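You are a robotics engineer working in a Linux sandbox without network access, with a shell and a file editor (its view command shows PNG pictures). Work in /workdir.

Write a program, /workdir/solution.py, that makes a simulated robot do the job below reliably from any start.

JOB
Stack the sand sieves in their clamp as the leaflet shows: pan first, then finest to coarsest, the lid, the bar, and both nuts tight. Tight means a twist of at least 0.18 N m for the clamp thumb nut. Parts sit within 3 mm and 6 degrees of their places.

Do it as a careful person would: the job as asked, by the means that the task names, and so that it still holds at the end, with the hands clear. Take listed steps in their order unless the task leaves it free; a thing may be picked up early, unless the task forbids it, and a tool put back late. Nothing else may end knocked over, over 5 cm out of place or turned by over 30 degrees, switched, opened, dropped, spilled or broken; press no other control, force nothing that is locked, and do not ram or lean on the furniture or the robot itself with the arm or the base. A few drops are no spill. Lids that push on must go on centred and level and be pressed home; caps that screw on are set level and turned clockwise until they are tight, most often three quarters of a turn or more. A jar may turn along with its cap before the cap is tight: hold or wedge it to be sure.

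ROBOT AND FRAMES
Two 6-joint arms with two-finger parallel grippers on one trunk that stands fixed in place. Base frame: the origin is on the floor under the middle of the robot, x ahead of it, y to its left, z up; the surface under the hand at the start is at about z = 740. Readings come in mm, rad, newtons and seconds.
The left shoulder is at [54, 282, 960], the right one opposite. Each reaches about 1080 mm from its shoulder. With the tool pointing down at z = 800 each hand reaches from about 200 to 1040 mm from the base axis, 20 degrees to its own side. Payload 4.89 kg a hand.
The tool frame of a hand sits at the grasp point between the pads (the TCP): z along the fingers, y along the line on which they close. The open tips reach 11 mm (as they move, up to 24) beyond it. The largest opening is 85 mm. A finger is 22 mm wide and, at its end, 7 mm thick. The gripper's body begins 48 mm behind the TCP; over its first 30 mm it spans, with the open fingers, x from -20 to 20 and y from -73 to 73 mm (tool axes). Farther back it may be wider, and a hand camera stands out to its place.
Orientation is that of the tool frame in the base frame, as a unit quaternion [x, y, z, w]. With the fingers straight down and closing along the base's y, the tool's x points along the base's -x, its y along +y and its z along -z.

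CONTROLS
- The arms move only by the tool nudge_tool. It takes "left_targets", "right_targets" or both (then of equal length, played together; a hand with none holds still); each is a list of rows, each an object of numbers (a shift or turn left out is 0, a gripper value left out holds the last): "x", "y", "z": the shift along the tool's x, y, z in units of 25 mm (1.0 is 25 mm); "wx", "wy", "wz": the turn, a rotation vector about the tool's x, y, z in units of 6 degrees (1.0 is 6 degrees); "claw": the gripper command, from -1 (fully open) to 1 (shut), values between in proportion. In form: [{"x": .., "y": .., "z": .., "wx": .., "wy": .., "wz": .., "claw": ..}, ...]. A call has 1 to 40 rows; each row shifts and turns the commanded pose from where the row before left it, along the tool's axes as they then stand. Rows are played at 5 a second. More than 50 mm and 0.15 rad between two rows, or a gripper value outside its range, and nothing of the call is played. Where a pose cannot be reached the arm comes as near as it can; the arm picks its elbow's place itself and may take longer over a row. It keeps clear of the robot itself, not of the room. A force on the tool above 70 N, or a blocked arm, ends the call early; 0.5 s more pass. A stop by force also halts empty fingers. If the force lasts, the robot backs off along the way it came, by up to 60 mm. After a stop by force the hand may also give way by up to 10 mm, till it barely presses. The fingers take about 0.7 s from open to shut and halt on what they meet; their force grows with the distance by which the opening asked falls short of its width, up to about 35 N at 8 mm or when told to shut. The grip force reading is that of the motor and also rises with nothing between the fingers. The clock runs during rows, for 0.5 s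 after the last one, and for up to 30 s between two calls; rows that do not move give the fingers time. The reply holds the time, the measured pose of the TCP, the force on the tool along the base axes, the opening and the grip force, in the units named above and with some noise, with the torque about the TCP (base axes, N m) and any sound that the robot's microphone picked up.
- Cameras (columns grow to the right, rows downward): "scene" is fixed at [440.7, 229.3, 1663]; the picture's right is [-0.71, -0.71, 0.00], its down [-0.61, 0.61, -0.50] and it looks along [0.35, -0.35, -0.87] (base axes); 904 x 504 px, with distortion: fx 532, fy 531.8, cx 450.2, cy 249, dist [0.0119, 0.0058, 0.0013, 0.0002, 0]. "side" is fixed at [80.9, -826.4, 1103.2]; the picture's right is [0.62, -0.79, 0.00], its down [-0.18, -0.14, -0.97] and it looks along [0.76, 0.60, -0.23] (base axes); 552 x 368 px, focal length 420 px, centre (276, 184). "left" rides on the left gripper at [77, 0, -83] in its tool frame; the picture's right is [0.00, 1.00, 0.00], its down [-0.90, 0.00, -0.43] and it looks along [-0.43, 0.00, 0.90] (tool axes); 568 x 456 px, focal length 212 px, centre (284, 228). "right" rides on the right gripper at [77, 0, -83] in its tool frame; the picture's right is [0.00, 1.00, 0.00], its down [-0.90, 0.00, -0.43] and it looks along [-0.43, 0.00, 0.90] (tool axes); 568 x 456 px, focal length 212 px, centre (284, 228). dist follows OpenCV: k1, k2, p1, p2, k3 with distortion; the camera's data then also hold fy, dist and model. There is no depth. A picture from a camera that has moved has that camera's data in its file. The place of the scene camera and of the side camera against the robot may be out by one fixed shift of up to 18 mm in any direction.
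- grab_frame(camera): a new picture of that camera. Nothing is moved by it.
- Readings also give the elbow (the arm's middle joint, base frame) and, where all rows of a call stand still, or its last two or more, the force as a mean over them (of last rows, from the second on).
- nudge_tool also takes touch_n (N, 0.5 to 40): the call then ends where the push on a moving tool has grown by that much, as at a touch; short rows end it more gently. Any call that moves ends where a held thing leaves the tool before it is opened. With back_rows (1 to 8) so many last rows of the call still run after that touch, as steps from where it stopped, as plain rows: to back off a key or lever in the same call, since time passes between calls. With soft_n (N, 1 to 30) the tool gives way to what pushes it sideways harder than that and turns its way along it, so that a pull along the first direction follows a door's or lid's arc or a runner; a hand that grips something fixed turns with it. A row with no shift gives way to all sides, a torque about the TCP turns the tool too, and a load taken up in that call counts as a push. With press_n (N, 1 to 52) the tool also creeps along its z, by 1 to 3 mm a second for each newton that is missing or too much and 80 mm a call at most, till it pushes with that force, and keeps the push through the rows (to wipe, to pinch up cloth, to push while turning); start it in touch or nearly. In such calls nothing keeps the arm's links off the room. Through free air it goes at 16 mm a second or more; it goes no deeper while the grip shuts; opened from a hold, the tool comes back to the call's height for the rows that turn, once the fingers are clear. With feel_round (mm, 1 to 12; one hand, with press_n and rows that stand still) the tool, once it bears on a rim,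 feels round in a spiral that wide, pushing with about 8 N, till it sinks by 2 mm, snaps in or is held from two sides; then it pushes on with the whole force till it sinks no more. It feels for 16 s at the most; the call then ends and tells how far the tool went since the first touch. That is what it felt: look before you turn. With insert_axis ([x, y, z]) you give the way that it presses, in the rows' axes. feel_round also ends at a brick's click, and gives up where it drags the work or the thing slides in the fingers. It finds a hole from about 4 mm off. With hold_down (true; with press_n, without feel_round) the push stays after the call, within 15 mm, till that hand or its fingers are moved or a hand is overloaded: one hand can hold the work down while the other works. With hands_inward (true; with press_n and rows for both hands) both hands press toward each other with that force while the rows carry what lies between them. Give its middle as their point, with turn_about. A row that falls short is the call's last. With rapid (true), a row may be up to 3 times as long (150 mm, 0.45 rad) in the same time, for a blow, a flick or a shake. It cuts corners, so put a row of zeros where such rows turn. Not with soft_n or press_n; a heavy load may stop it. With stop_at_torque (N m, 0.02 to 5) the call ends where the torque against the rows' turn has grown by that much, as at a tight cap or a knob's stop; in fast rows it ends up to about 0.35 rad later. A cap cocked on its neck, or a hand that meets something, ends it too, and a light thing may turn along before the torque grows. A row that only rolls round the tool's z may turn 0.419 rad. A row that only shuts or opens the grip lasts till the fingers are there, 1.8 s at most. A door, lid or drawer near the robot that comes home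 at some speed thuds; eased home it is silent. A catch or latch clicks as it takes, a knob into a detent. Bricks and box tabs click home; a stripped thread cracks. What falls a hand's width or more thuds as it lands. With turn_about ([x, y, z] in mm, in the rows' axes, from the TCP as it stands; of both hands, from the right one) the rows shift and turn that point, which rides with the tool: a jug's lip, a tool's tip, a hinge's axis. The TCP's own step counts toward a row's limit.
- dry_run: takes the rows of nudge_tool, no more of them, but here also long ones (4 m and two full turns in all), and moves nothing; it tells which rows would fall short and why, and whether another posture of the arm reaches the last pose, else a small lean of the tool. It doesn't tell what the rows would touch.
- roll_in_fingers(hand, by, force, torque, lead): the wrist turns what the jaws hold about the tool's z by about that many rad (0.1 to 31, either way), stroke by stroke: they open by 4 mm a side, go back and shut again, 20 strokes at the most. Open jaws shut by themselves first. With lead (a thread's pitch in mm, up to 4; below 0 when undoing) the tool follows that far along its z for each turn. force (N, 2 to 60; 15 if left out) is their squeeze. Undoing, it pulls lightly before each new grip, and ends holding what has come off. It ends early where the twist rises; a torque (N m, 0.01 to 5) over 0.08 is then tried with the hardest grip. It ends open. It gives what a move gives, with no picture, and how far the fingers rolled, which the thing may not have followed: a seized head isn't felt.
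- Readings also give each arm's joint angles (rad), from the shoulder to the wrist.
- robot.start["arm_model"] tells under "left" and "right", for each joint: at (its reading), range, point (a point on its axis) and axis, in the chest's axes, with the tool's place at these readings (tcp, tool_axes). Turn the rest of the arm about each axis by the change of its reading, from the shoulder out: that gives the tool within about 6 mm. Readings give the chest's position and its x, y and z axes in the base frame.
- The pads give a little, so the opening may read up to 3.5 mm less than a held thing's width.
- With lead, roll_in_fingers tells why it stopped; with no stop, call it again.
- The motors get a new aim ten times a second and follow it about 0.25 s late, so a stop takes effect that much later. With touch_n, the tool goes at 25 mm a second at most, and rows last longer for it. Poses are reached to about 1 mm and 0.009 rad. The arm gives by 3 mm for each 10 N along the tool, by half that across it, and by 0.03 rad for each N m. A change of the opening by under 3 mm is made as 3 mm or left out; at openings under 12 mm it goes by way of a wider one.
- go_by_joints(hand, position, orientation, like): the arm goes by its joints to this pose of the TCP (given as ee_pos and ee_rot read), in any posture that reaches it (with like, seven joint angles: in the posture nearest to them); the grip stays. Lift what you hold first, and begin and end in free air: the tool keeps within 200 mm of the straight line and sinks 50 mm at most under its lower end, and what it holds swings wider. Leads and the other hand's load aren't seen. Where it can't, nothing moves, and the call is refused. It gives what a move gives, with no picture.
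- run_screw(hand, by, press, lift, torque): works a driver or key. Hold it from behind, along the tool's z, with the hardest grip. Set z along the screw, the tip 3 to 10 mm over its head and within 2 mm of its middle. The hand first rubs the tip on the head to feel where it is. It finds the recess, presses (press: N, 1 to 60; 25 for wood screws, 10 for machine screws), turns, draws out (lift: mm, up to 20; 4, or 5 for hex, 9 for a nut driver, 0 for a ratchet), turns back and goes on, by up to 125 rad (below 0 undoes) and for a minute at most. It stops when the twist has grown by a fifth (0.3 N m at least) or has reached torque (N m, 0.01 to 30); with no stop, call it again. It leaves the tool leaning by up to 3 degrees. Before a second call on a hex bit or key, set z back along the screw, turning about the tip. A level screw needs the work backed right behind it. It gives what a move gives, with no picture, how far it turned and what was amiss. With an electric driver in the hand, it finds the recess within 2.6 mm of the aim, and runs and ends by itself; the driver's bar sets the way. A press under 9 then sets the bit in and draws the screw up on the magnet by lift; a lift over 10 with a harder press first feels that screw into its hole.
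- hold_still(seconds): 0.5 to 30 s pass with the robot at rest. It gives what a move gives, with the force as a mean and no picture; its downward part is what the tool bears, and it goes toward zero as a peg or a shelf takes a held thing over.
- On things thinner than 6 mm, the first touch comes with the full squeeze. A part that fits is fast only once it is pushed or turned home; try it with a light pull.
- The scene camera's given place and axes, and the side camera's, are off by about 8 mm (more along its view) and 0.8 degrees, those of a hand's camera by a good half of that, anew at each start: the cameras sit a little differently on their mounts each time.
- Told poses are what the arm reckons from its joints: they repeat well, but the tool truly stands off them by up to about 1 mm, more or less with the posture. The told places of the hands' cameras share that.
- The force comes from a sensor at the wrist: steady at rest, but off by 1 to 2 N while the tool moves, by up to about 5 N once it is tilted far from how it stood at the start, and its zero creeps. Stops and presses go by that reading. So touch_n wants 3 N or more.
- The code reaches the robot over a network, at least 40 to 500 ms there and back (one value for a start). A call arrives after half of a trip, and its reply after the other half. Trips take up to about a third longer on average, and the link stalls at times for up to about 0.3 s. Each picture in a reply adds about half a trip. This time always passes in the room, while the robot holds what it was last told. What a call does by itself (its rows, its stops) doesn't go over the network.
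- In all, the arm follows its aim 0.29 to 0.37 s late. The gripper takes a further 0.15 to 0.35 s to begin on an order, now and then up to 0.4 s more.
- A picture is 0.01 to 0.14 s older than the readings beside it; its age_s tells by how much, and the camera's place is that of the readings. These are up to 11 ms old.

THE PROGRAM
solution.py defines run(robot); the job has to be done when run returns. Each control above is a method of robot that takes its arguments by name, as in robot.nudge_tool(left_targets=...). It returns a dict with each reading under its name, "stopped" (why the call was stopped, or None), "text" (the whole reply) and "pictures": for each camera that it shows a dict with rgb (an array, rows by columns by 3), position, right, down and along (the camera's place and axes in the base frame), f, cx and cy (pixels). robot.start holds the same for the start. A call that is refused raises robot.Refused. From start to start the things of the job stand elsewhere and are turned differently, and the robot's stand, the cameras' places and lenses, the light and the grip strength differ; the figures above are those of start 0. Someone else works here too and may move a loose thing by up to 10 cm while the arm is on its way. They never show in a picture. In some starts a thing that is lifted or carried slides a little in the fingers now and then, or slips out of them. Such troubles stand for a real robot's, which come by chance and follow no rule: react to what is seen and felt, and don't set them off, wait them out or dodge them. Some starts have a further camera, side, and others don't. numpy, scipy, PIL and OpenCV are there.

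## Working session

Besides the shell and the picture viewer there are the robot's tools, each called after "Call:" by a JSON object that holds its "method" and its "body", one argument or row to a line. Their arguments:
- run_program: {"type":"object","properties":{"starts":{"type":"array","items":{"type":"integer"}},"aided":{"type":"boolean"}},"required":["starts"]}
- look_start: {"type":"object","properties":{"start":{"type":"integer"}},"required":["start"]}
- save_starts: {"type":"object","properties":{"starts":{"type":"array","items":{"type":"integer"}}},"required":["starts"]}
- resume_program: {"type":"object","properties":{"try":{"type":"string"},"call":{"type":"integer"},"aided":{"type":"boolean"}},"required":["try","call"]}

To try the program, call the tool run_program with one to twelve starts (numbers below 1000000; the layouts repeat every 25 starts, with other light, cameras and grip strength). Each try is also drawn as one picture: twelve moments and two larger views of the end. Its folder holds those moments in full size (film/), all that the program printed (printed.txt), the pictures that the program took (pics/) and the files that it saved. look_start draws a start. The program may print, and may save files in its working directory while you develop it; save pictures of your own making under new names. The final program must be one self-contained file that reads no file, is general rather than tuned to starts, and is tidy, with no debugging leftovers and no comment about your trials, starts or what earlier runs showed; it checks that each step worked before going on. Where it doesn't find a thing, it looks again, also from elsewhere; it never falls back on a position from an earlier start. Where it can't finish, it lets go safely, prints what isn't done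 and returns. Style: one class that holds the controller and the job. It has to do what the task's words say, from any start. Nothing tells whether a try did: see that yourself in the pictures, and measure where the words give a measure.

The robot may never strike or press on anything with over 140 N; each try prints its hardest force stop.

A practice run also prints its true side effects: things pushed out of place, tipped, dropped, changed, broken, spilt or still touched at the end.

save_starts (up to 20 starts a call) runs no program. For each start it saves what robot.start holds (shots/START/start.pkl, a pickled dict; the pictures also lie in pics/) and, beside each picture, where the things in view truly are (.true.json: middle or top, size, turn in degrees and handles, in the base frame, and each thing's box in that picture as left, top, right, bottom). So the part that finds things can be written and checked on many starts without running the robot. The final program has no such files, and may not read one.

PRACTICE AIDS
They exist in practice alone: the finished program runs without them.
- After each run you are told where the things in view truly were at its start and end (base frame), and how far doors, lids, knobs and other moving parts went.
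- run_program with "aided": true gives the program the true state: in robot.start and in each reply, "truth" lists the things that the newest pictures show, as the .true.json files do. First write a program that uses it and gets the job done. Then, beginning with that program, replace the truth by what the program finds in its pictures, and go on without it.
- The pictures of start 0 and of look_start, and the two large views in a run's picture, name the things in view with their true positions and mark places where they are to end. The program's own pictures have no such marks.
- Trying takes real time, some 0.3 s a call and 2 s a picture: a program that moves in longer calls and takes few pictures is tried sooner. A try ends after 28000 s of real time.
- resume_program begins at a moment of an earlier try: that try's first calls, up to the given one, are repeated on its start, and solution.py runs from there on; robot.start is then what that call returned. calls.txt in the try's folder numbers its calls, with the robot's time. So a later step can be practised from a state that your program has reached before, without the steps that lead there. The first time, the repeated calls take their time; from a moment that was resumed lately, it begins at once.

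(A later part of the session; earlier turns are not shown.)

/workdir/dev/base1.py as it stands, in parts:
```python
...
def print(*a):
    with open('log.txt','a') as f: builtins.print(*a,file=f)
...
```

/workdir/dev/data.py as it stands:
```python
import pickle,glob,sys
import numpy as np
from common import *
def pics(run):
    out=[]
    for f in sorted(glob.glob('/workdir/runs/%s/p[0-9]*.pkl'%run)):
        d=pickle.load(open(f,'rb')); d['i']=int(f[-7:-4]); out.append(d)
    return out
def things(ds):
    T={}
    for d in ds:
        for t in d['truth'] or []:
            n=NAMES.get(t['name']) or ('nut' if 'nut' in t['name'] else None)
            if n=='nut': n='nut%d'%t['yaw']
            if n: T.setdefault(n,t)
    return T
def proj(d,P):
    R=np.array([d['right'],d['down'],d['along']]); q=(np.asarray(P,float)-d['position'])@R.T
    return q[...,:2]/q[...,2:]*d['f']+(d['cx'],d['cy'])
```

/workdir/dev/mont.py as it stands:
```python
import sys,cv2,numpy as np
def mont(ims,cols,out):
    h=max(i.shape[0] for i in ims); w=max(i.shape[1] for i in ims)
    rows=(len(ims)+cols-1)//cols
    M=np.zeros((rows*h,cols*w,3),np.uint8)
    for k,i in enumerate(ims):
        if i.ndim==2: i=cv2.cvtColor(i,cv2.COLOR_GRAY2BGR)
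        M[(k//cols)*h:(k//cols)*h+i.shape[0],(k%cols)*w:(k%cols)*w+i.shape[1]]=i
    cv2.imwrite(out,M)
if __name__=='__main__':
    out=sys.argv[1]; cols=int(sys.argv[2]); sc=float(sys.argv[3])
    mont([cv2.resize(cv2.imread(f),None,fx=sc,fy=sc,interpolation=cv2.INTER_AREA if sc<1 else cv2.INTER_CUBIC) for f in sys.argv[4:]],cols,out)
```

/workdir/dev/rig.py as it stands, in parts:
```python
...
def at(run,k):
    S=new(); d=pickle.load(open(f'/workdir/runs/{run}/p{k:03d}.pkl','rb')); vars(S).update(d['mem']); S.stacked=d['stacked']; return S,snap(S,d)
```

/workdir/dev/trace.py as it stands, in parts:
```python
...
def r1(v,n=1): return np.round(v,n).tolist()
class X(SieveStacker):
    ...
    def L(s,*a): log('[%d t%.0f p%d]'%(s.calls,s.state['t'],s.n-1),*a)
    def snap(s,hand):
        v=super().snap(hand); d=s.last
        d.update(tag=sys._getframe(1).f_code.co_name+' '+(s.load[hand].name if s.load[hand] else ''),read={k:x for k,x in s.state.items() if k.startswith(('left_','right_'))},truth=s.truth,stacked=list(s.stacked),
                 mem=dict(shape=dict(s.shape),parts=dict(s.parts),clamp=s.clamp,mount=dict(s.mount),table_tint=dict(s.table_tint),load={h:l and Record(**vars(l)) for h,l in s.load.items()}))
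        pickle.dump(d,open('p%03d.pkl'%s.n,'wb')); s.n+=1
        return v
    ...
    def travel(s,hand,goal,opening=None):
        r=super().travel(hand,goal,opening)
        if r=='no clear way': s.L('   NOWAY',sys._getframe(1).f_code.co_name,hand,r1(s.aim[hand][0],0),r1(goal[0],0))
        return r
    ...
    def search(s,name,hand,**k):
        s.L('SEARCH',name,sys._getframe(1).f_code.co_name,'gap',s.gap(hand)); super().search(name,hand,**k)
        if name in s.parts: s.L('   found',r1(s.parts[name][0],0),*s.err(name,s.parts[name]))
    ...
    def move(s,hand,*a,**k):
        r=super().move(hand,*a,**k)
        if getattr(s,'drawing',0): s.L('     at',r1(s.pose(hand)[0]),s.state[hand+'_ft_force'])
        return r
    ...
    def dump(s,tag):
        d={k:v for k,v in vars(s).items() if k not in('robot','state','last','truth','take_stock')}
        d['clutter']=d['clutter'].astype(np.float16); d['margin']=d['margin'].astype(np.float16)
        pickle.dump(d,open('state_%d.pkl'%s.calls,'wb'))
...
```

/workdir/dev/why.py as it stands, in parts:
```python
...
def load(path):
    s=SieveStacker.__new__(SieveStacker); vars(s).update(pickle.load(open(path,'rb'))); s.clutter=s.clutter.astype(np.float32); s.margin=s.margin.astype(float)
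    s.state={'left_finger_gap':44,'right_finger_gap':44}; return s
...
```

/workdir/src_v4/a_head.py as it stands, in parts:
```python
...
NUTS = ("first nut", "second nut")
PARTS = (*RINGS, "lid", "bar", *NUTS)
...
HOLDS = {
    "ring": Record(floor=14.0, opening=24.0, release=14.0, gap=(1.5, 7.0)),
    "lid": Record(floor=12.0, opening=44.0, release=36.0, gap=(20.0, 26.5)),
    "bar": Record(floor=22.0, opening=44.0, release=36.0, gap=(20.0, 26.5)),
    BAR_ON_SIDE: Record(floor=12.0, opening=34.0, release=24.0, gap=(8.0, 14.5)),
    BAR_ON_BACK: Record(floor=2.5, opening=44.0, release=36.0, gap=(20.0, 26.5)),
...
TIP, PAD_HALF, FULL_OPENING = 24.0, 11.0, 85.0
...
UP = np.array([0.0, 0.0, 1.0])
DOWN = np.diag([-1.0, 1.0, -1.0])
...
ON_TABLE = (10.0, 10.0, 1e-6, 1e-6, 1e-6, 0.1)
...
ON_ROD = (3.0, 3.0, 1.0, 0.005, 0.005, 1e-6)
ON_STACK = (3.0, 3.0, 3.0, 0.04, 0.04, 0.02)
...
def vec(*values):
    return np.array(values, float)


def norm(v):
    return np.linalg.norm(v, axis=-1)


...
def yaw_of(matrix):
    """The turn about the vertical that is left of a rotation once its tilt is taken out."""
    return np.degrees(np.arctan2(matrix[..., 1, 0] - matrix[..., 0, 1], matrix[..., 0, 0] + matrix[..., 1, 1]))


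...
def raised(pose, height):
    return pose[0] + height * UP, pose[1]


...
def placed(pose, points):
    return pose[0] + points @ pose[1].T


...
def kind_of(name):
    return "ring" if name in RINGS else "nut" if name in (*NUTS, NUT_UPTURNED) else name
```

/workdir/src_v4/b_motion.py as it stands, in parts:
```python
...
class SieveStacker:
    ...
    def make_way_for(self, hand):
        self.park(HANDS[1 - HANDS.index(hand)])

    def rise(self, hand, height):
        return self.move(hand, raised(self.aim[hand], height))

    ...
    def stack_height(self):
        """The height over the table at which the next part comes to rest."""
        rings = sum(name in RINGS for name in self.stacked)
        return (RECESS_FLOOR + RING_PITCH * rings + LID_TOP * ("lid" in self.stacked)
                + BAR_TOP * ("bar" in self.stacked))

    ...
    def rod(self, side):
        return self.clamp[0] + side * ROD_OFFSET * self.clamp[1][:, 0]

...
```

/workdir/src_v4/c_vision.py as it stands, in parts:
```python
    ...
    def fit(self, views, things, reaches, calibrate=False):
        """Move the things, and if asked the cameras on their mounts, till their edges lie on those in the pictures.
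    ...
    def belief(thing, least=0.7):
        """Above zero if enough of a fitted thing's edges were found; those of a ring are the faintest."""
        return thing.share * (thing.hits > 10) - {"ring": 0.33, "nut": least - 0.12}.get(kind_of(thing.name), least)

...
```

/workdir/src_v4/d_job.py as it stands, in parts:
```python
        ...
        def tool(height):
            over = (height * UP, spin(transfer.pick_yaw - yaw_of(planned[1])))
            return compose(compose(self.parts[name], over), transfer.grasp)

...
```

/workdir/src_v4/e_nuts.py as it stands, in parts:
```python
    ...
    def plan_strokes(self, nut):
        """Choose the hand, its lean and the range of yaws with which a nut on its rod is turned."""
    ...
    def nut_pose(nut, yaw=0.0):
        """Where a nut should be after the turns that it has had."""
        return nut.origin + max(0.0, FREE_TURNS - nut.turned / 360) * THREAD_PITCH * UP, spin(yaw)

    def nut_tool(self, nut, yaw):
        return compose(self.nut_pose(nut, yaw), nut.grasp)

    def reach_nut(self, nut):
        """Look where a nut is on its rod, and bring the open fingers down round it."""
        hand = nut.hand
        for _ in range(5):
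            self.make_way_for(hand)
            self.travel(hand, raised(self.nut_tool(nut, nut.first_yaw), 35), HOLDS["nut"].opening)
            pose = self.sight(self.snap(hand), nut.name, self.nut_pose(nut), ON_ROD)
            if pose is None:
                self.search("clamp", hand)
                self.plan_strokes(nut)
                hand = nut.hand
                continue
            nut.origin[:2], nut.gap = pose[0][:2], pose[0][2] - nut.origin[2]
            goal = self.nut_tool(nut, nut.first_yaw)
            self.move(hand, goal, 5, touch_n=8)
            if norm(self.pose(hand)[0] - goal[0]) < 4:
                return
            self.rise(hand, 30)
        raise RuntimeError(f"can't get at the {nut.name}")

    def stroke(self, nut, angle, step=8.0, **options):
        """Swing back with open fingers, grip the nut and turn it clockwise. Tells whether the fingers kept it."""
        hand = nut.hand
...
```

View /tmp/a.png

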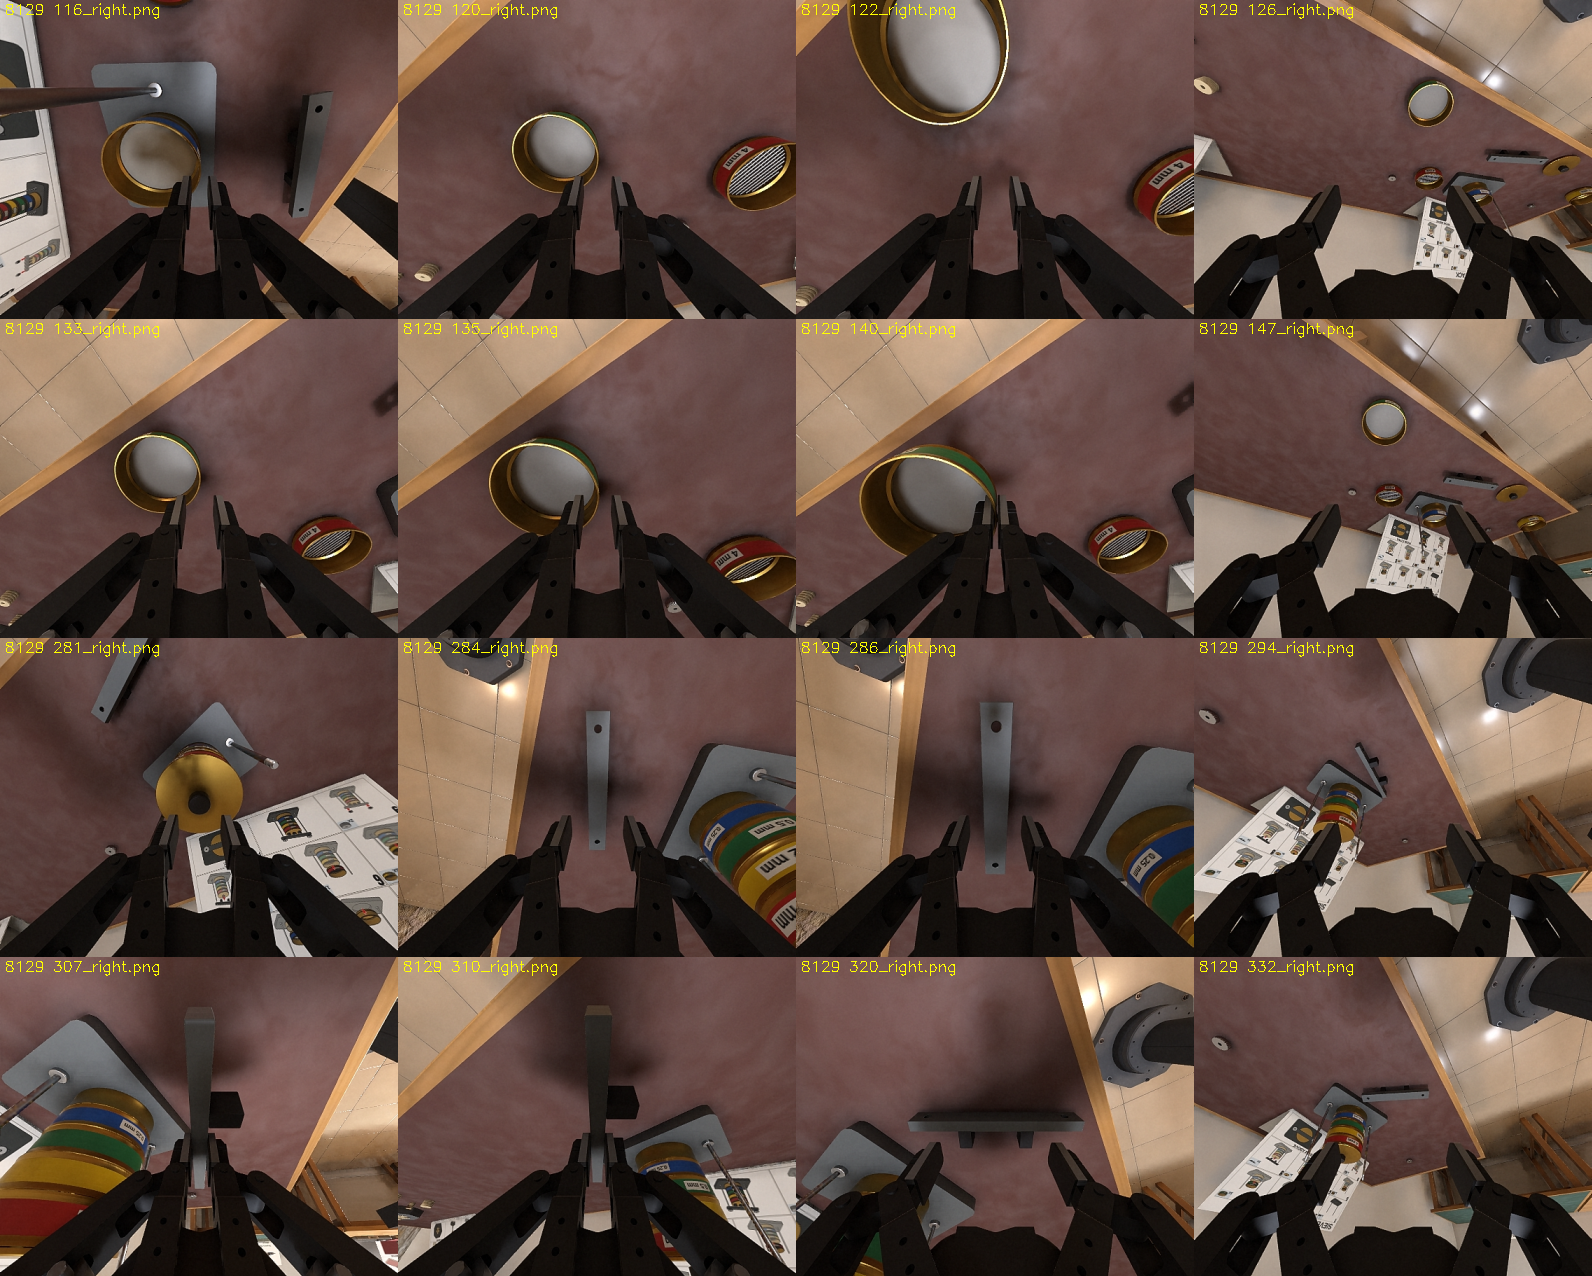

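View /tmp/b.png

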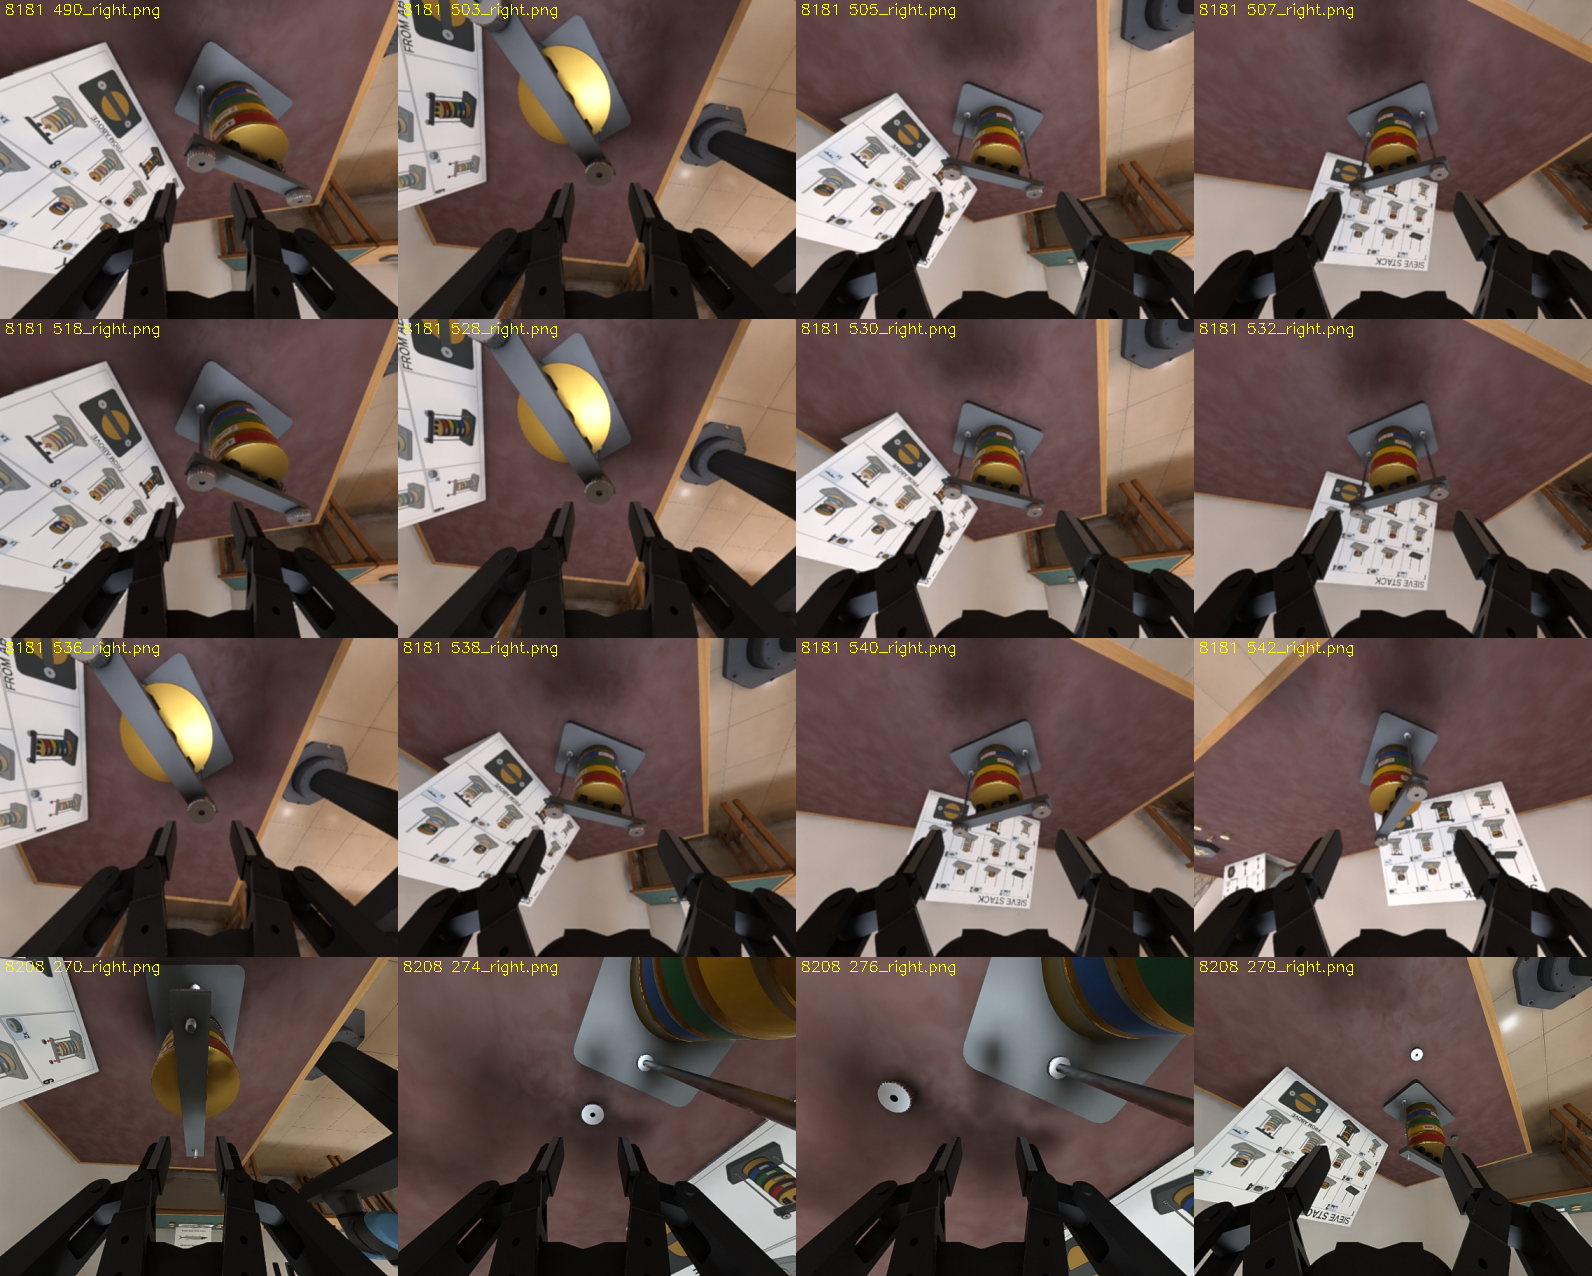

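```bash
cd /workdir && cat dev/trace.py | head -120; cat dev/maps.py | head -50
```

```text
import pickle, builtins, time, traceback
NAMES={'catch pan':'pan','blue sieve':'blue','green sieve':'green','yellow sieve':'yellow','red sieve':'red','sieve lid':'lid','clamp bar':'bar','sieve clamp':'clamp'}
def log(*a):
    with open('log.txt','a') as f: builtins.print(*a,file=f)
def r1(v,n=1): return np.round(v,n).tolist()
class X(SieveStacker):
    n=0; calls=0; truth=None
    def __init__(s,robot): super().__init__(s.wrap(robot))
    def wrap(s,robot):
        class R:
            def __getattr__(q,k):
                f=getattr(robot,k)
                if k in('start','Refused'): return f
                def g(**kw):
                    s.calls+=1; r=f(**kw)
                    if k=='grab_frame':
                        s.truth=r.get('truth'); s.last=dict(r['pictures'][kw['camera']],cam=kw['camera'])
                    return r
                return g
        return R()
    def L(s,*a): log('[%d t%.0f p%d]'%(s.calls,s.state['t'],s.n-1),*a)
    def snap(s,hand):
        v=super().snap(hand); d=s.last
        d.update(tag=sys._getframe(1).f_code.co_name+' '+(s.load[hand].name if s.load[hand] else ''),read={k:x for k,x in s.state.items() if k.startswith(('left_','right_'))},truth=s.truth,stacked=list(s.stacked),
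                 mem=dict(shape=dict(s.shape),parts=dict(s.parts),clamp=s.clamp,mount=dict(s.mount),table_tint=dict(s.table_tint),load={h:l and Record(**vars(l)) for h,l in s.load.items()}))
        pickle.dump(d,open('p%03d.pkl'%s.n,'wb')); s.n+=1
        return v
    def play(s,hand,poses,opening=None,free=True,**o):
        r=super().play(hand,poses,opening,free,**o)
        if 'feel_round' in o: s.L('   feel',[l[:160] for l in s.state['text'].split('\n') if 'touch' in l or 'felt' in l])
        elif r and not('touch_n' in o and o['touch_n']<4.5): s.L('   STOP',sys._getframe(2).f_code.co_name,str(r)[:110],'F',s.state[hand+'_ft_force'],'gap',s.gap(hand))
        snd=[l[:120] for l in s.state['text'].split('\n') if 'sound' in l.lower() or 'heard' in l.lower() or 'microphone' in l.lower()]
        if snd: s.L('   SOUND',snd)
        return r
    def travel(s,hand,goal,opening=None):
        r=super().travel(hand,goal,opening)
        if r=='no clear way': s.L('   NOWAY',sys._getframe(1).f_code.co_name,hand,r1(s.aim[hand][0],0),r1(goal[0],0))
        return r
    def register(s,things):
        r=super().register(things); s.L('register',' '.join('%s(%.0f,%.0f)%.2f'%(t.name[:3]+t.shape[10:]*(t.name=='bar'),*t.pose[0][:2],t.share) for t in things)); return r
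    def plan(s,name,origin):
        t0=time.time(); p=super().plan(name,origin)
        s.L('PLAN',name,p and (p.hand,'lean',p.lean,round(p.pick_yaw),round(p.place_yaw),p.spot is not None and r1(p.spot[:2],0),'cost %.1f'%p.cost),'%.1fs'%(time.time()-t0)); return p
    def sight(s,view,name,pose,spread,reach=12):
        th=Record(name=name,shape=s.shape[name],pose=pose,spread=spread); s.fit([view],[th],(reach,4,2)); ok=s.belief(th, 0.5) > 0.05
        d=compose(inverse(pose),th.pose); who=sys._getframe(1).f_code.co_name
        tr=[t for t in s.truth or [] if NAMES.get(t['name'])==name or (name in NUTS and 'nut' in t['name'])]
        t=tr and min(tr,key=lambda t:norm(vec(*t['centre'])-pose[0]))
        if (not ok and not(name=='clamp' and th.hits==0 and 'bar' in s.stacked)) or norm(d[0])>2.5 or (who=='leave' and (abs(d[0][2])>2 or tilt_of(th.pose[1])>2 or th.share<.55)) or VERBOSE:
            s.L('   see',who,name,'OK' if ok else 'NO','q%.2f n%d'%(th.share,th.hits),'d',r1(d[0]),r1(np.degrees(turn_vector(d[1]))),'at',r1(th.pose[0]),'tilt %.1f'%tilt_of(th.pose[1]),*(['true',t['centre'],t['tilt'],t['yaw']] if t else []))
        return th.pose if ok else None
    def true(s,name,near):
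        tr=[t for t in s.truth or [] if NAMES.get(t['name'])==name or (name in NUTS and 'nut' in t['name'])]
        return tr and min(tr,key=lambda t:norm(vec(*t['centre'])-near))
    def err(s,name,pose):
        t=s.true(name,pose[0]); return ('err',r1(placed(pose,vec(0,0,t['size'][2]/2))-t['centre'],0),'tilt %.0f/%s'%(tilt_of(pose[1]),t['tilt'])) if t else ()
    def search(s,name,hand,**k):
        s.L('SEARCH',name,sys._getframe(1).f_code.co_name,'gap',s.gap(hand)); super().search(name,hand,**k)
        if name in s.parts: s.L('   found',r1(s.parts[name][0],0),*s.err(name,s.parts[name]))
    def check_load(s,hand):
        a=s.held_pose(hand); n=s.load[hand].name; r=super().check_load(hand)
        if r is not None:
            b=s.held_pose(hand); d=compose(inverse(a),b); e=s.err(n,b)
            if VERBOSE or norm(d[0])>3.5 or (e and norm(e[1])>3.5): s.L('   held',sys._getframe(1).f_code.co_name,n,'d',r1(d[0]),'%.0f'%tilt_of(d[1]),*e)
        return r
    def draw_clamp(s,hand,way):
        s.L('DRAW',hand,r1(way),r1(s.clamp[0])); s.drawing=True; super().draw_clamp(hand,way); s.drawing=False; s.L('   drawn',r1(s.clamp[0]),'%.1f'%yaw_of(s.clamp[1]),'lean %.0f yaw %.0f'%(tilt_of(s.aim[hand][1]@DOWN),yaw_of(s.aim[hand][1]@DOWN)),*s.err('clamp',s.clamp))
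    def move(s,hand,*a,**k):
        r=super().move(hand,*a,**k)
        if getattr(s,'drawing',0): s.L('     at',r1(s.pose(hand)[0]),s.state[hand+'_ft_force'])
        return r
    def take(s,name,p):
        if sys._getframe(1).f_code.co_name!='install': s.L('EARLY',name,p.hand,'lean',p.lean,round(p.pick_yaw),round(p.place_yaw),r1(p.spot[:2],0),'cost %.1f'%p.cost)
        return super().take(name,p)
    def right_nut(s,hand): s.L('TURNOVER'); super().right_nut(hand)
    def right_bar(s,hand): s.L('RIGHTBAR',s.shape['bar']); super().right_bar(hand)
    def lay_out(s,hand,*a):
        r=super().lay_out(hand,*a); s.L('   site',r and (r1(r[0],0),round(yaw_of(r[1])))); return r
    def sight_part(s,view,name):
        r=super().sight_part(view,name)
        if r and name in NUTS:
            t=s.true(name,r[0]); up=s.shape[name]!=name
            if up or (t and t['tilt']>5): s.L('   collar',up,'lean %.0f'%tilt_of(view.tool[1]@DOWN),*s.err(name,r))
        return r
    def put_aside(s,hand): s.L('ASIDE',sys._getframe(1).f_code.co_name); return super().put_aside(hand)
    def lower(s,hand,depth,touch=3.5):
        super().lower(hand,depth,touch); n=s.load[hand].name
        s.L('   lowered',n,r1(s.held_pose(hand)[0]-(s.clamp[0] if n in NUTS else s.place_of(n))),'F',s.state[hand+'_ft_force'],'gap',s.gap(hand))
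    def centre(s,hand):
        a=(s.held_pose(hand)[0]-s.clamp[0])[:2]; super().centre(hand); n=s.load[hand].name
        if n in (*RINGS,'lid'): s.L('   lowered-centre',n,r1(a),r1((s.held_pose(hand)[0]-s.clamp[0])[:2]),'F',s.state[hand+'_ft_force'])
    def plan_strokes(s,nut): super().plan_strokes(nut); s.L('STROKES',nut.name,nut.hand,'lean %.0f'%tilt_of(nut.grasp[1]@DOWN),nut.first_yaw,nut.span)
    def stroke(s,nut,a,*b,**o):
        t=nut.turned; r=super().stroke(nut,a,*b,**o); F=s.force(nut.hand)
        tw=s.tw(nut)-nut.tw0
        if b: s.tests=getattr(s,'tests','')+('%.0f'%(nut.turned-t) if s.state['stopped'] else '-')+'(%.0f,%.0f,y%s) '%(100*s.twl,100*tw,nut.ty)
        s.twl=tw
        if VERBOSE or not r or (not b and (s.state['stopped'] or abs(nut.turned-t-a)>5)) or norm(F)>14: s.L('   stroke %s %.0f of %.0f -> %.0f'%(nut.name[:3],nut.turned-t,a,nut.turned),'h%.1f'%nut.gap,'F',r1(F,0),s.gap(nut.hand),str(s.state['stopped']).split(':')[-1][:22])
        return r
    def torque(s,hand): return vec(*s.state[hand+"_ft_torque"])
    def tw(s,nut): return (s.torque(nut.hand)+np.cross((s.pose(nut.hand)[0]-nut.origin)/1000,s.force(nut.hand)))[2]
    def reach_nut(s,nut):
        super().reach_nut(nut); nut.tw0=s.tw(nut); t=s.true(nut.name,nut.origin); nut.ty=t and int(t['yaw'])
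    def dump(s,tag):
        d={k:v for k,v in vars(s).items() if k not in('robot','state','last','truth','take_stock')}
        d['clutter']=d['clutter'].astype(np.float16); d['margin']=d['margin'].astype(np.float16)
        pickle.dump(d,open('state_%d.pkl'%s.calls,'wb'))
    def install(s,name): s.dump(name); return super().install(name)
    def run_down(s,nut): s.dump('r'); return super().run_down(nut)
    def tighten(s): s.dump('t'); s.L('TIGHTEN'); return super().tighten()
def revive(robot,path):
    s=X.__new__(X); vars(s).update(pickle.load(open(path,'rb'))); s.clutter=s.clutter.astype(np.float32); s.margin=s.margin.astype(float)
    s.shape=getattr(s,'shape',{n:n for n in ('clamp',*PARTS)}); s.robot=s.wrap(robot); s.state=robot.start; s.n=0; s.calls=getattr(s,'calls',0)
    return s
import sys
VERBOSE=False
def run(robot):
    s=X(robot); t0=time.time()
from inh import *
import why
def one(run):
    S0=why.load(why.states(run)[0]); views=[]
    for k in range(24):
        d=pickle.load(open(f'../runs/{run}/p%03d.pkl'%k,'rb'))
        if not d['tag'].startswith('look_from'): break
        S,v=at(run,k); views.append(v)
    S.parts,S.clamp,S.mount,S.table_tint=S0.parts,S0.clamp,S0.mount,S0.table_tint; S.map_table(views)
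    im=np.zeros((*S.margin.shape,3),np.uint8); im[S.margin>0]=(60,120,60); H=(S.clutter==0).sum(-1)+0*S.margin; im[H>0]=np.stack([0*H,30*H,255+0*H],-1)[H>0]
    for b in S.obstacles(): im[S.distance(CELLS,b)<=0]=255
    cv2.putText(im,run[9:],(2,195),0,.5,(255,255,255)); return im
runs=[r for r in sorted(os.listdir('../runs')) if r[:3] in('038','039','043') and r[9:] not in('330','332','337','341','49','2007')]+['048_start18','041_start318']
ims=Pool(2).map(one,runs); cv2.imwrite('../pics/m.png',cv2.resize(np.vstack([np.hstack(ims[i:i+4]) for i in range(0,24,4)]),None,fx=.8,fy=.8,interpolation=cv2.INTER_AREA))
```

```bash
cd /workdir && cat dev/inh.py | head -30; cat dev/common.py | head -30; ls runs | tr '\n' ' '; echo; grep -h "see reach_nut" runs/*/log.txt | grep NO | wc -l; grep "see .* NO" runs/0[34]*/log.txt | awk '{print $5,$6,$7}' | sort | uniq -c | sort -rn | head -20; df -h /workdir | tail -1
```

```text
from rig import *
import os,glob,time,collections
from multiprocessing import Pool
NAMES={'catch pan':'pan','blue sieve':'blue','green sieve':'green','yellow sieve':'yellow','red sieve':'red','sieve lid':'lid','clamp bar':'bar','sieve clamp':'clamp'}
def truth(d,name,near):
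    tr=[t for t in d['truth'] or [] if NAMES.get(t['name'])==name or (name in NUTS and 'nut' in t['name'])]
    return tr and min(tr,key=lambda t:norm(vec(*t['centre'])-near))
def one(run):
    out=[]
    for f in sorted(glob.glob(f'../runs/{run}/p*.pkl')):
        k=int(f[-7:-4])
        if not pickle.load(open(f,'rb'))['tag'].startswith('check_load'): continue
        S,v=at(run,k); load=S.load[v.hand]; t=truth(v.d,load.name,compose(v.tool,load.seat)[0])
        if not t: continue
        pinch=vec(0,0,TIP-10); res=[]
        for x,z,sw in [(x,z,0) for x in (0,-8,8,-16,16) for z in (0,-8,8,16)]+[(0,0,s) for s in (12,-12,25,-25)]:
            R=turn(vec(0,np.radians(sw),0)); th=Record(name=load.name,pose=compose(v.tool,compose((pinch-R@pinch+(x,0,z),R),load.seat)),spread=IN_HAND)
            S.fit([v],[th],(12,4,2)); e=norm(placed(th.pose,vec(0,0,t['size'][2]/2))-t['centre'])
            res.append((S.belief(th,.4 if load.name in NUTS else .5)>.05,th.hits,e,norm(th.pose[0]-compose(v.tool,load.seat)[0])))
        out.append((run,k,load.name,np.array(res)))
    return out
if __name__=='__main__':
    runs=[r for r in sorted(os.listdir('../runs')) if r[:3] in('025','026','028')]
    R=sum(Pool(4).map(one,runs),[]); pickle.dump(R,open('/tmp/inh.pkl','wb'))

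    def pick(a,pen): return np.argmax(a[:,1]-pen*a[:,3]+1000*a[:,0])
    for kind in ('ring','lid','bar','nut'):
        rs=[r for r in R if kind_of(r[2])==kind and not(r[0][-3:]=='142' and r[1]>90)]
        for pen in (.6,.9,1.2,1.5): print(kind,pen,np.percentile([r[3][pick(r[3],pen),2] for r in rs],[50,90,99,100]))
    for r in R:
import pickle,json,glob,sys,time
import numpy as np
NAMES={'catch pan':'pan','blue sieve':'blue','green sieve':'green','yellow sieve':'yellow','red sieve':'red','sieve lid':'lid','clamp bar':'bar','sieve clamp':'clamp'}
def truth_of(s):
    T={}
    for f in glob.glob(f'/workdir/shots/{s}/pics/*.true.json'):
        for t in json.load(open(f))['things']: T[(t['name'],tuple(t['centre']))]=t
    return list(T.values())
def load(*parts):
    import types
    m=types.ModuleType('sol'); src=''.join(open(f).read() for f in (parts or sorted(glob.glob('/workdir/src/*.py'))))
    open('/tmp/sol.py','w').write(src)
    exec(compile(src,'/tmp/sol.py','exec'),m.__dict__); return m
003_start0 004_start0 005_start0 006_start0 007_start0 008_start0 009_start0 009_start7 010_start3 010_start7 011_start7 012_start7 013_start7 014_start7 015_start7 016_start4 017_start50 017_start51 017_start52 017_start53 017_start54 017_start55 017_start56 017_start57 017_start58 017_start59 018_start78 018_start82 020_start78 021_start82 022_start82 023_start82 024_start82 025_start100 025_start101 025_start102 025_start104 026_start103 026_start105 026_start106 026_start108 026_start109 026_start110 026_start111 026_start112 026_start113 026_start114 026_start115 026_start116 027_start110 028_start107 028_start117 028_start118 028_start119 028_start132 028_start142 028_start143 028_start144 029_start150 029_start151 029_start152 029_start153 029_start154 029_start155 030_start142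 031_start144 032_start144 033_start150 033_start151 033_start152 033_start153 033_start154 033_start155 034_start200 034_start201 034_start202 034_start203 034_start204 034_start205 034_start206 034_start208 034_start209 034_start210 034_start211 034_start212 035_start204 036_start204 037_start200 037_start202 037_start203 037_start206 037_start209 037_start211 038_start300 038_start301 038_start302 038_start303 038_start304 038_start305 038_start306 038_start307 038_start308 038_start309 038_start310 038_start311 039_start312 039_start313 039_start314 039_start315 039_start316 039_start317 039_start318 039_start319 039_start330 039_start332 039_start337 039_start341 040_start332 041_start318 041_start403 041_start406 041_start411 041_start417 041_start430 042_start1001 042_start20 042_start2007 042_start21 042_start22 042_start23 042_start24 042_start3013 042_start4016 042_start5019 042_start6020 042_start7023 043_start2007 043_start22 043_start24 043_start49 044_start10 044_start16 044_start24 044_start7 045_start10 045_start24 045_start7 046_start24 047_start0 047_start13 047_start18 047_start24 047_start6 048_start0 048_start13 048_start18 048_start24 048_start6 049_start35 049_start41 049_start44 049_start74 050_start8024 050_start8043 050_start8050 050_start8077 050_start8103 050_start8129 050_start8155 050_start8181 050_start8208 050_start8234 050_start8260 050_start8286 
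2
     15 sight_part yellow NO
      9 watch_clamp clamp NO
      4 sight_part green NO
      4 sight_part bar NO
      3 sight_part blue NO
      2 sight_part red NO
      2 sight_part pan NO
      1 sight_part first nut
      1 reach_nut first nut
/dev/vda        252G   16G   66G  19% /
```

```bash
cd /workdir && cat dev/rig.py; cat > dev/rodq.py <<'EOF'
from inh import *
def one(run):
    out=[]
    for f in sorted(glob.glob(f'../runs/{run}/p*.pkl')):
        k=int(f[-7:-4]); d=pickle.load(open(f,'rb')); tag=d['tag'].split()[0]
        if tag not in('reach_nut','leave','take'): continue
        S,v=at(run,k)
        if tag=='reach_nut':
            side=min((1,-1),key=lambda s:norm((S.rod(s)-v.tool[0])[:2])); name=NUTS[0]
            qs=[]
            for h in (0,3,6):
                th=Record(name=name,shape=name,pose=(S.rod(side)+(S.stack_height()+h)*UP,np.eye(3)),spread=ON_ROD); S.fit([v],[th],(12,4,2)); qs.append(S.belief(th,.5))
            out.append((run,k,tag,'nut',max(qs)))
        else:
            pinch=placed(v.tool,vec(0,0,TIP))
            name=PARTS[len(S.stacked)]
            if name not in S.parts: continue
            th=Record(name=name,shape=S.shape[name],pose=S.parts[name],spread=ON_STACK if tag=='leave' else ON_TABLE); S.fit([v],[th],(12,4,2))
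            out.append((run,k,tag,kind_of(name),S.belief(th,.5)))
    return out
if __name__=='__main__':
    runs=[r for r in sorted(os.listdir('../runs')) if r[:3] in('034','037','038','039','041','043','048')]
    R=sum(Pool(4).map(one,runs),[]); pickle.dump(R,open('/tmp/rodq.pkl','wb'))
    for key in sorted({r[2:4] for r in R}):
        rs=sorted([r for r in R if r[2:4]==key],key=lambda r:r[4])
        print(key,len(rs),np.percentile([r[4] for r in rs],[1,5,25,50]).round(2),[(r[0][:3]+r[0][9:],r[1],round(r[4],2)) for r in rs[:6]])
EOF
cd dev && time python rodq.py
```

```text
from data import *
import cv2,types
from mont import mont
np.set_printoptions(precision=2,suppress=True,linewidth=220)
M=load()
globals().update({k:v for k,v in M.__dict__.items() if not k.startswith('__')})
FLAT=ON_TABLE
class Fake:
    def __init__(s): s.start=pickle.load(open('/workdir/shots/0/start.pkl','rb'))
    def grab_frame(s,camera): return {'pictures':{camera:s.d}}
def new(): return SieveStacker(Fake())
def snap(S,d):
    S.robot.d=d; S.state=dict(S.state,**d['read']); v=S.snap(d['cam']); v.d=d; return v
def tpose(t):
    return vec(*t['centre'][:2],t['foot_top_z'][0] if t['tilt']==0 else t['centre'][2]-t['size'][2]/2),spin(t['yaw'])
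def bgr(v,k=1): return cv2.resize(v.d['rgb'][:,:,::-1],None,fx=k,fy=k,interpolation=cv2.INTER_CUBIC)
def nm(n): return NUTS[0] if n.startswith('nut') else n
def overlay(S,v,found,k=2):
    im=bgr(v,k)
    for vv,i,e in found:
        if vv is v:
            for p,n,o,w,m in zip(e.pixels,e.normals,e.offset,e.weight,e.miss):
                q=((p+n*(o-m))+.5)*k-.5; cv2.circle(im,tuple((q*16).round().astype(int)),16,(0,255,0) if w>.4 and abs(m)<1 else (255,0,255),-1,cv2.LINE_AA,4)
    return im
def truecal(run,tags=('survey',)):
    S=new(); ds=[d for d in pics(run) if d['cam'] in HANDS]; T=things([d for d in ds if d['tag']=='survey'])
    vs=[snap(S,d) for d in ds if d['tag'] in tags]
    th=[Record(name=nm(n),shape=nm(n),pose=tpose(t),spread=FLAT,t=t) for n,t in T.items()]
    f=S.fit(vs,th,(9,4,2,2),True)
    return S,ds,vs,th,f
def learn(S,vs):
    for h in HANDS:
        got=[S.tints(v,CELLS[50:130,60:320]) for v in vs if v.hand==h]
        S.table_tint[h]=np.median(np.vstack([t[s] for t,s in got]),0)
def restore(run,k,nsurvey=12):
    st=int(run.split('start')[1]); F=Fake()
    import os
    if os.path.exists(f'/workdir/shots/{st}/start.pkl'): F.start=pickle.load(open(f'/workdir/shots/{st}/start.pkl','rb'))
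    S=SieveStacker(F); get=lambda i:pickle.load(open(f'/workdir/runs/{run}/p{i:03d}.pkl','rb'))
    vs=[snap(S,get(i)) for i in range(nsurvey)]; learn(S,vs); S.register(S.detect(vs,True)); S.map_table(vs)
    d=get(k); vars(S).update(d['mem']); S.stacked=d['stacked']; S.state=dict(S.state,**d['read']); S.aim={h:S.pose(h) for h in HANDS}
    return S,vs
def at(run,k):
    S=new(); d=pickle.load(open(f'/workdir/runs/{run}/p{k:03d}.pkl','rb')); vars(S).update(d['mem']); S.stacked=d['stacked']; return S,snap(S,d)
('leave', 'bar') 50 [0.24 0.25 0.3  0.33] [('039341', 65, np.float64(0.24)), ('038304', 60, np.float64(0.25)), ('04322', 60, np.float64(0.25)), ('037209', 100, np.float64(0.25)), ('041406', 60, np.float64(0.26)), ('039319', 65, np.float64(0.27))]
('leave', 'lid') 54 [0.31 0.33 0.39 0.42] [('038300', 53, np.float64(0.29)), ('041411', 53, np.float64(0.32)), ('039318', 62, np.float64(0.32)), ('0486', 67, np.float64(0.33)), ('041406', 53, np.float64(0.33)), ('038311', 53, np.float64(0.34))]
('leave', 'nut') 86 [0.27 0.32 0.4  0.45] [('0432007', 111, np.float64(0.22)), ('039314', 72, np.float64(0.28)), ('039332', 69, np.float64(0.31)), ('041406', 67, np.float64(0.31)), ('039316', 67, np.float64(0.32)), ('04322', 67, np.float64(0.33))]
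('leave', 'ring') 279 [0.28 0.33 0.45 0.5 ] [('034211', 39, np.float64(0.2)), ('034211', 18, np.float64(0.25)), ('037203', 18, np.float64(0.26)), ('037209', 39, np.float64(0.28)), ('034203', 18, np.float64(0.29)), ('037211', 18, np.float64(0.29))]
('reach_nut', 'nut') 361 [0.2  0.29 0.36 0.42] [('039315', 88, np.float64(0.13)), ('04322', 76, np.float64(0.16)), ('039319', 79, np.float64(0.16)), ('038310', 81, np.float64(0.2)), ('034212', 68, np.float64(0.21)), ('034211', 105, np.float64(0.21))]
('take', 'bar') 164 [-0.43  0.24  0.33  0.38] [('034206', 55, np.float64(-0.5)), ('037211', 69, np.float64(-0.5)), ('037206', 79, np.float64(-0.4)), ('037211', 65, np.float64(-0.15)), ('034200', 61, np.float64(0.15)), ('037206', 78, np.float64(0.22))]
('take', 'lid') 112 [0.3  0.4  0.46 0.48] [('034201', 48, np.float64(0.26)), ('0486', 62, np.float64(0.29)), ('037206', 48, np.float64(0.36)), ('034206', 47, np.float64(0.39)), ('041417', 48, np.float64(0.39)), ('034206', 48, np.float64(0.39))]
('take', 'nut') 198 [0.23 0.38 0.47 0.53] [('04813', 66, np.float64(-0.38)), ('04813', 79, np.float64(0.23)), ('039330', 92, np.float64(0.23)), ('039330', 103, np.float64(0.28)), ('04322', 62, np.float64(0.31)), ('039319', 80, np.float64(0.34))]
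('take', 'ring') 617 [-0.33  0.3   0.48  0.6 ] [('034202', 41, np.float64(-0.33)), ('034203', 49, np.float64(-0.33)), ('034209', 19, np.float64(-0.33)), ('037202', 34, np.float64(-0.33)), ('037203', 20, np.float64(-0.33)), ('038301', 20, np.float64(-0.33))]
real	0m17.312s
user	0m26.724s
sys	0m4.222s
```

```bash
cd /workdir && python - <<'EOF'
p='src/e_nuts.py'; s=open(p).read()
a=s.index('    def reach_nut'); b=s.index('    def stroke')
s=s[:a]+'''    def reach_nut(self, nut):
        """Look where a nut is on its rod, from other sides if need be, and bring the open fingers down round it."""
        for swing in (0, 0.5, 1, 0.25, 0.75, 0):
            hand, yaw = nut.hand, nut.first_yaw - swing * nut.span
            self.make_way_for(hand)
            self.travel(hand, raised(self.nut_tool(nut, yaw), 35), HOLDS["nut"].opening)
            pose = self.sight(self.snap(hand), nut.name, self.nut_pose(nut), ON_ROD)
            if pose is None:
                self.search("clamp", hand)
                self.plan_strokes(nut)
                continue
            nut.origin[:2], nut.gap = pose[0][:2], pose[0][2] - nut.origin[2]
            goal = self.nut_tool(nut, nut.first_yaw)
            if swing and self.travel(hand, raised(goal, 35)):
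                continue
            self.move(hand, goal, 5, touch_n=8)
            if norm(self.pose(hand)[0] - goal[0]) < 4:
                return
            self.rise(hand, 30)
        raise RuntimeError(f"can't get at the {nut.name}")

'''+s[b:]
open(p,'w').write(s)
EOF
tail -12 dev/trace.py
cat > dev/x13.py <<'EOF'

_s=X.sight
def sight(s,view,name,pose,spread,reach=12):
    if sys._getframe(1).f_code.co_name=='reach_nut':
        s.k=getattr(s,'k',0)+1
        if s.k in (1,3,4,6,7,8,9):
            r=_s(s,view,name,pose,spread,reach); s.L('   forced miss',name,r and r1(r[0]),'yaw %.0f'%yaw_of(view.tool[1]@DOWN)); return None
    return _s(s,view,name,pose,spread,reach)
X.sight=sight
EOF
./mk.sh dev/x13.py; grep -h "tests\|TESTS" runs/039_*/log.txt runs/048_*/log.txt | cut -c1-220 | head -20
```

```text
    def tighten(s): s.dump('t'); s.L('TIGHTEN'); return super().tighten()
def revive(robot,path):
    s=X.__new__(X); vars(s).update(pickle.load(open(path,'rb'))); s.clutter=s.clutter.astype(np.float32); s.margin=s.margin.astype(float)
    s.shape=getattr(s,'shape',{n:n for n in ('clamp',*PARTS)}); s.robot=s.wrap(robot); s.state=robot.start; s.n=0; s.calls=getattr(s,'calls',0)
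    return s
import sys
VERBOSE=False
def run(robot):
    s=X(robot); t0=time.time()
    try: s.work()
    except Exception: log(traceback.format_exc()); raise
    s.L('END',len(s.stacked),getattr(s,'tests',''),'%.0fs'%(time.time()-t0))
```

Call:
{"method": "run_program", "body": {
  "starts": [8181,8043,8260],
  "aided": true
}}

```text
start 8181: the program ran to its end; ended at 1206 s after 607 calls; force stops 0; side effects: none; picture: runs/051_start8181/film.png
truly, at the start (base frame, mm): sieve clamp middle [888.0, -162.0, 841.0], turned 131.0 degrees; catch pan middle [744.0, -404.0, 757.0], turned 80.0 degrees; blue sieve middle [898.0, 67.0, 757.0], turned -56.0 degrees; green sieve middle [735.0, -586.0, 757.0], turned 112.0 degrees; yellow sieve middle [713.0, 95.0, 757.0], turned 99.0 degrees; red sieve middle [911.0, -369.0, 757.0], turned -145.0 degrees; sieve lid middle [1063.0, 209.0, 753.0], turned 31.0 degrees; clamp bar middle [696.0, -182.0, 757.0], turned -110.0 degrees; clamp thumb nut middle [768.0, -7.0, 747.0], turned 169.0 degrees; clamp thumb nut middle [842.0, -554.0, 747.0], turned 31.0 degrees
truly, at the end (base frame, mm): sieve clamp middle [888.0, -162.0, 841.0], turned 131.0 degrees; catch pan middle [888.0, -161.0, 769.0], turned 45.0 degrees; blue sieve middle [887.0, -161.0, 796.0], turned -90.0 degrees; green sieve middle [887.0, -161.0, 823.0], turned 91.0 degrees; yellow sieve middle [887.0, -162.0, 850.0], turned 22.0 degrees; red sieve middle [888.0, -162.0, 877.0], turned -151.0 degrees; sieve lid middle [887.0, -162.0, 900.0], turned 18.0 degrees; clamp bar middle [887.0, -162.0, 914.0], turned 131.0 degrees; clamp thumb nut middle [840.0, -106.0, 938.0], turned 130.0 degrees; clamp thumb nut middle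 [936.0, -218.0, 938.0], turned -15.0 degrees
The sieves are stacked, and both nuts held against a twist of 0.22 N m.

start 8043: the program ran to its end; ended at 1175 s after 544 calls; force stops 0; side effects: none; picture: runs/051_start8043/film.png
truly, at the start (base frame, mm): sieve clamp middle [887.0, -342.0, 841.0], turned 4.0 degrees; catch pan middle [676.0, -486.0, 757.0], turned 36.0 degrees; blue sieve middle [797.0, -92.0, 757.0], turned -72.0 degrees; green sieve middle [698.0, -729.0, 757.0], turned 143.0 degrees; yellow sieve middle [955.0, 57.0, 757.0], turned 72.0 degrees; red sieve middle [916.0, -575.0, 757.0], turned 161.0 degrees; sieve lid middle [623.0, -72.0, 753.0], turned -57.0 degrees; clamp bar middle [730.0, -297.0, 757.0], turned -77.0 degrees; clamp thumb nut middle [937.0, -200.0, 747.0], turned -136.0 degrees; clamp thumb nut middle [779.0, -604.0, 747.0], turned -34.0 degrees
truly, at the end (base frame, mm): sieve clamp middle [887.0, -343.0, 841.0], turned 4.0 degrees; catch pan middle [888.0, -343.0, 769.0], turned 51.0 degrees; blue sieve middle [887.0, -343.0, 796.0], turned -86.0 degrees; green sieve middle [888.0, -343.0, 823.0], turned 174.0 degrees; yellow sieve middle [887.0, -343.0, 850.0], turned -14.0 degrees; red sieve middle [887.0, -343.0, 877.0], turned 177.0 degrees; sieve lid middle [887.0, -342.0, 900.0], turned -72.0 degrees; clamp bar middle [887.0, -342.0, 914.0], turned 5.0 degrees; clamp thumb nut middle [961.0, -337.0, 938.0], turned -144.0 degrees; clamp thumb nut middle [814.0, -348.0, 938.0], turned -48.0 degrees
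The sieves are stacked, and both nuts held against a twist of 0.22 N m.

start 8260: the program ran to its end; ended at 1233 s after 590 calls; force stops 0; side effects: none; picture: runs/051_start8260/film.png
truly, at the start (base frame, mm): sieve clamp middle [921.0, -237.0, 841.0], turned -87.0 degrees; catch pan middle [758.0, -430.0, 757.0], turned 134.0 degrees; blue sieve middle [947.0, 30.0, 757.0], turned -120.0 degrees; green sieve middle [853.0, -632.0, 757.0], turned -28.0 degrees; yellow sieve middle [751.0, 186.0, 757.0], turned -158.0 degrees; red sieve middle [965.0, -436.0, 757.0], turned -18.0 degrees; sieve lid middle [773.0, -26.0, 753.0], turned 62.0 degrees; clamp bar middle [767.0, -242.0, 757.0], turned -53.0 degrees; clamp thumb nut middle [948.0, 181.0, 747.0], turned -170.0 degrees; clamp thumb nut middle [964.0, -543.0, 747.0], turned -126.0 degrees
truly, at the end (base frame, mm): sieve clamp middle [921.0, -236.0, 841.0], turned -87.0 degrees; catch pan middle [922.0, -237.0, 769.0], turned -120.0 degrees; blue sieve middle [922.0, -237.0, 796.0], turned -111.0 degrees; green sieve middle [921.0, -237.0, 823.0], turned 78.0 degrees; yellow sieve middle [921.0, -236.0, 850.0], turned 138.0 degrees; red sieve middle [920.0, -236.0, 877.0], turned -39.0 degrees; sieve lid middle [921.0, -236.0, 900.0], turned 97.0 degrees; clamp bar middle [922.0, -236.0, 914.0], turned 93.0 degrees; clamp thumb nut middle [926.0, -310.0, 938.0], turned 109.0 degrees; clamp thumb nut middle [917.0, -163.0, 938.0], turned -156.0 degrees
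The sieves are stacked, and both nuts held against a twist of 0.22 N m.
```

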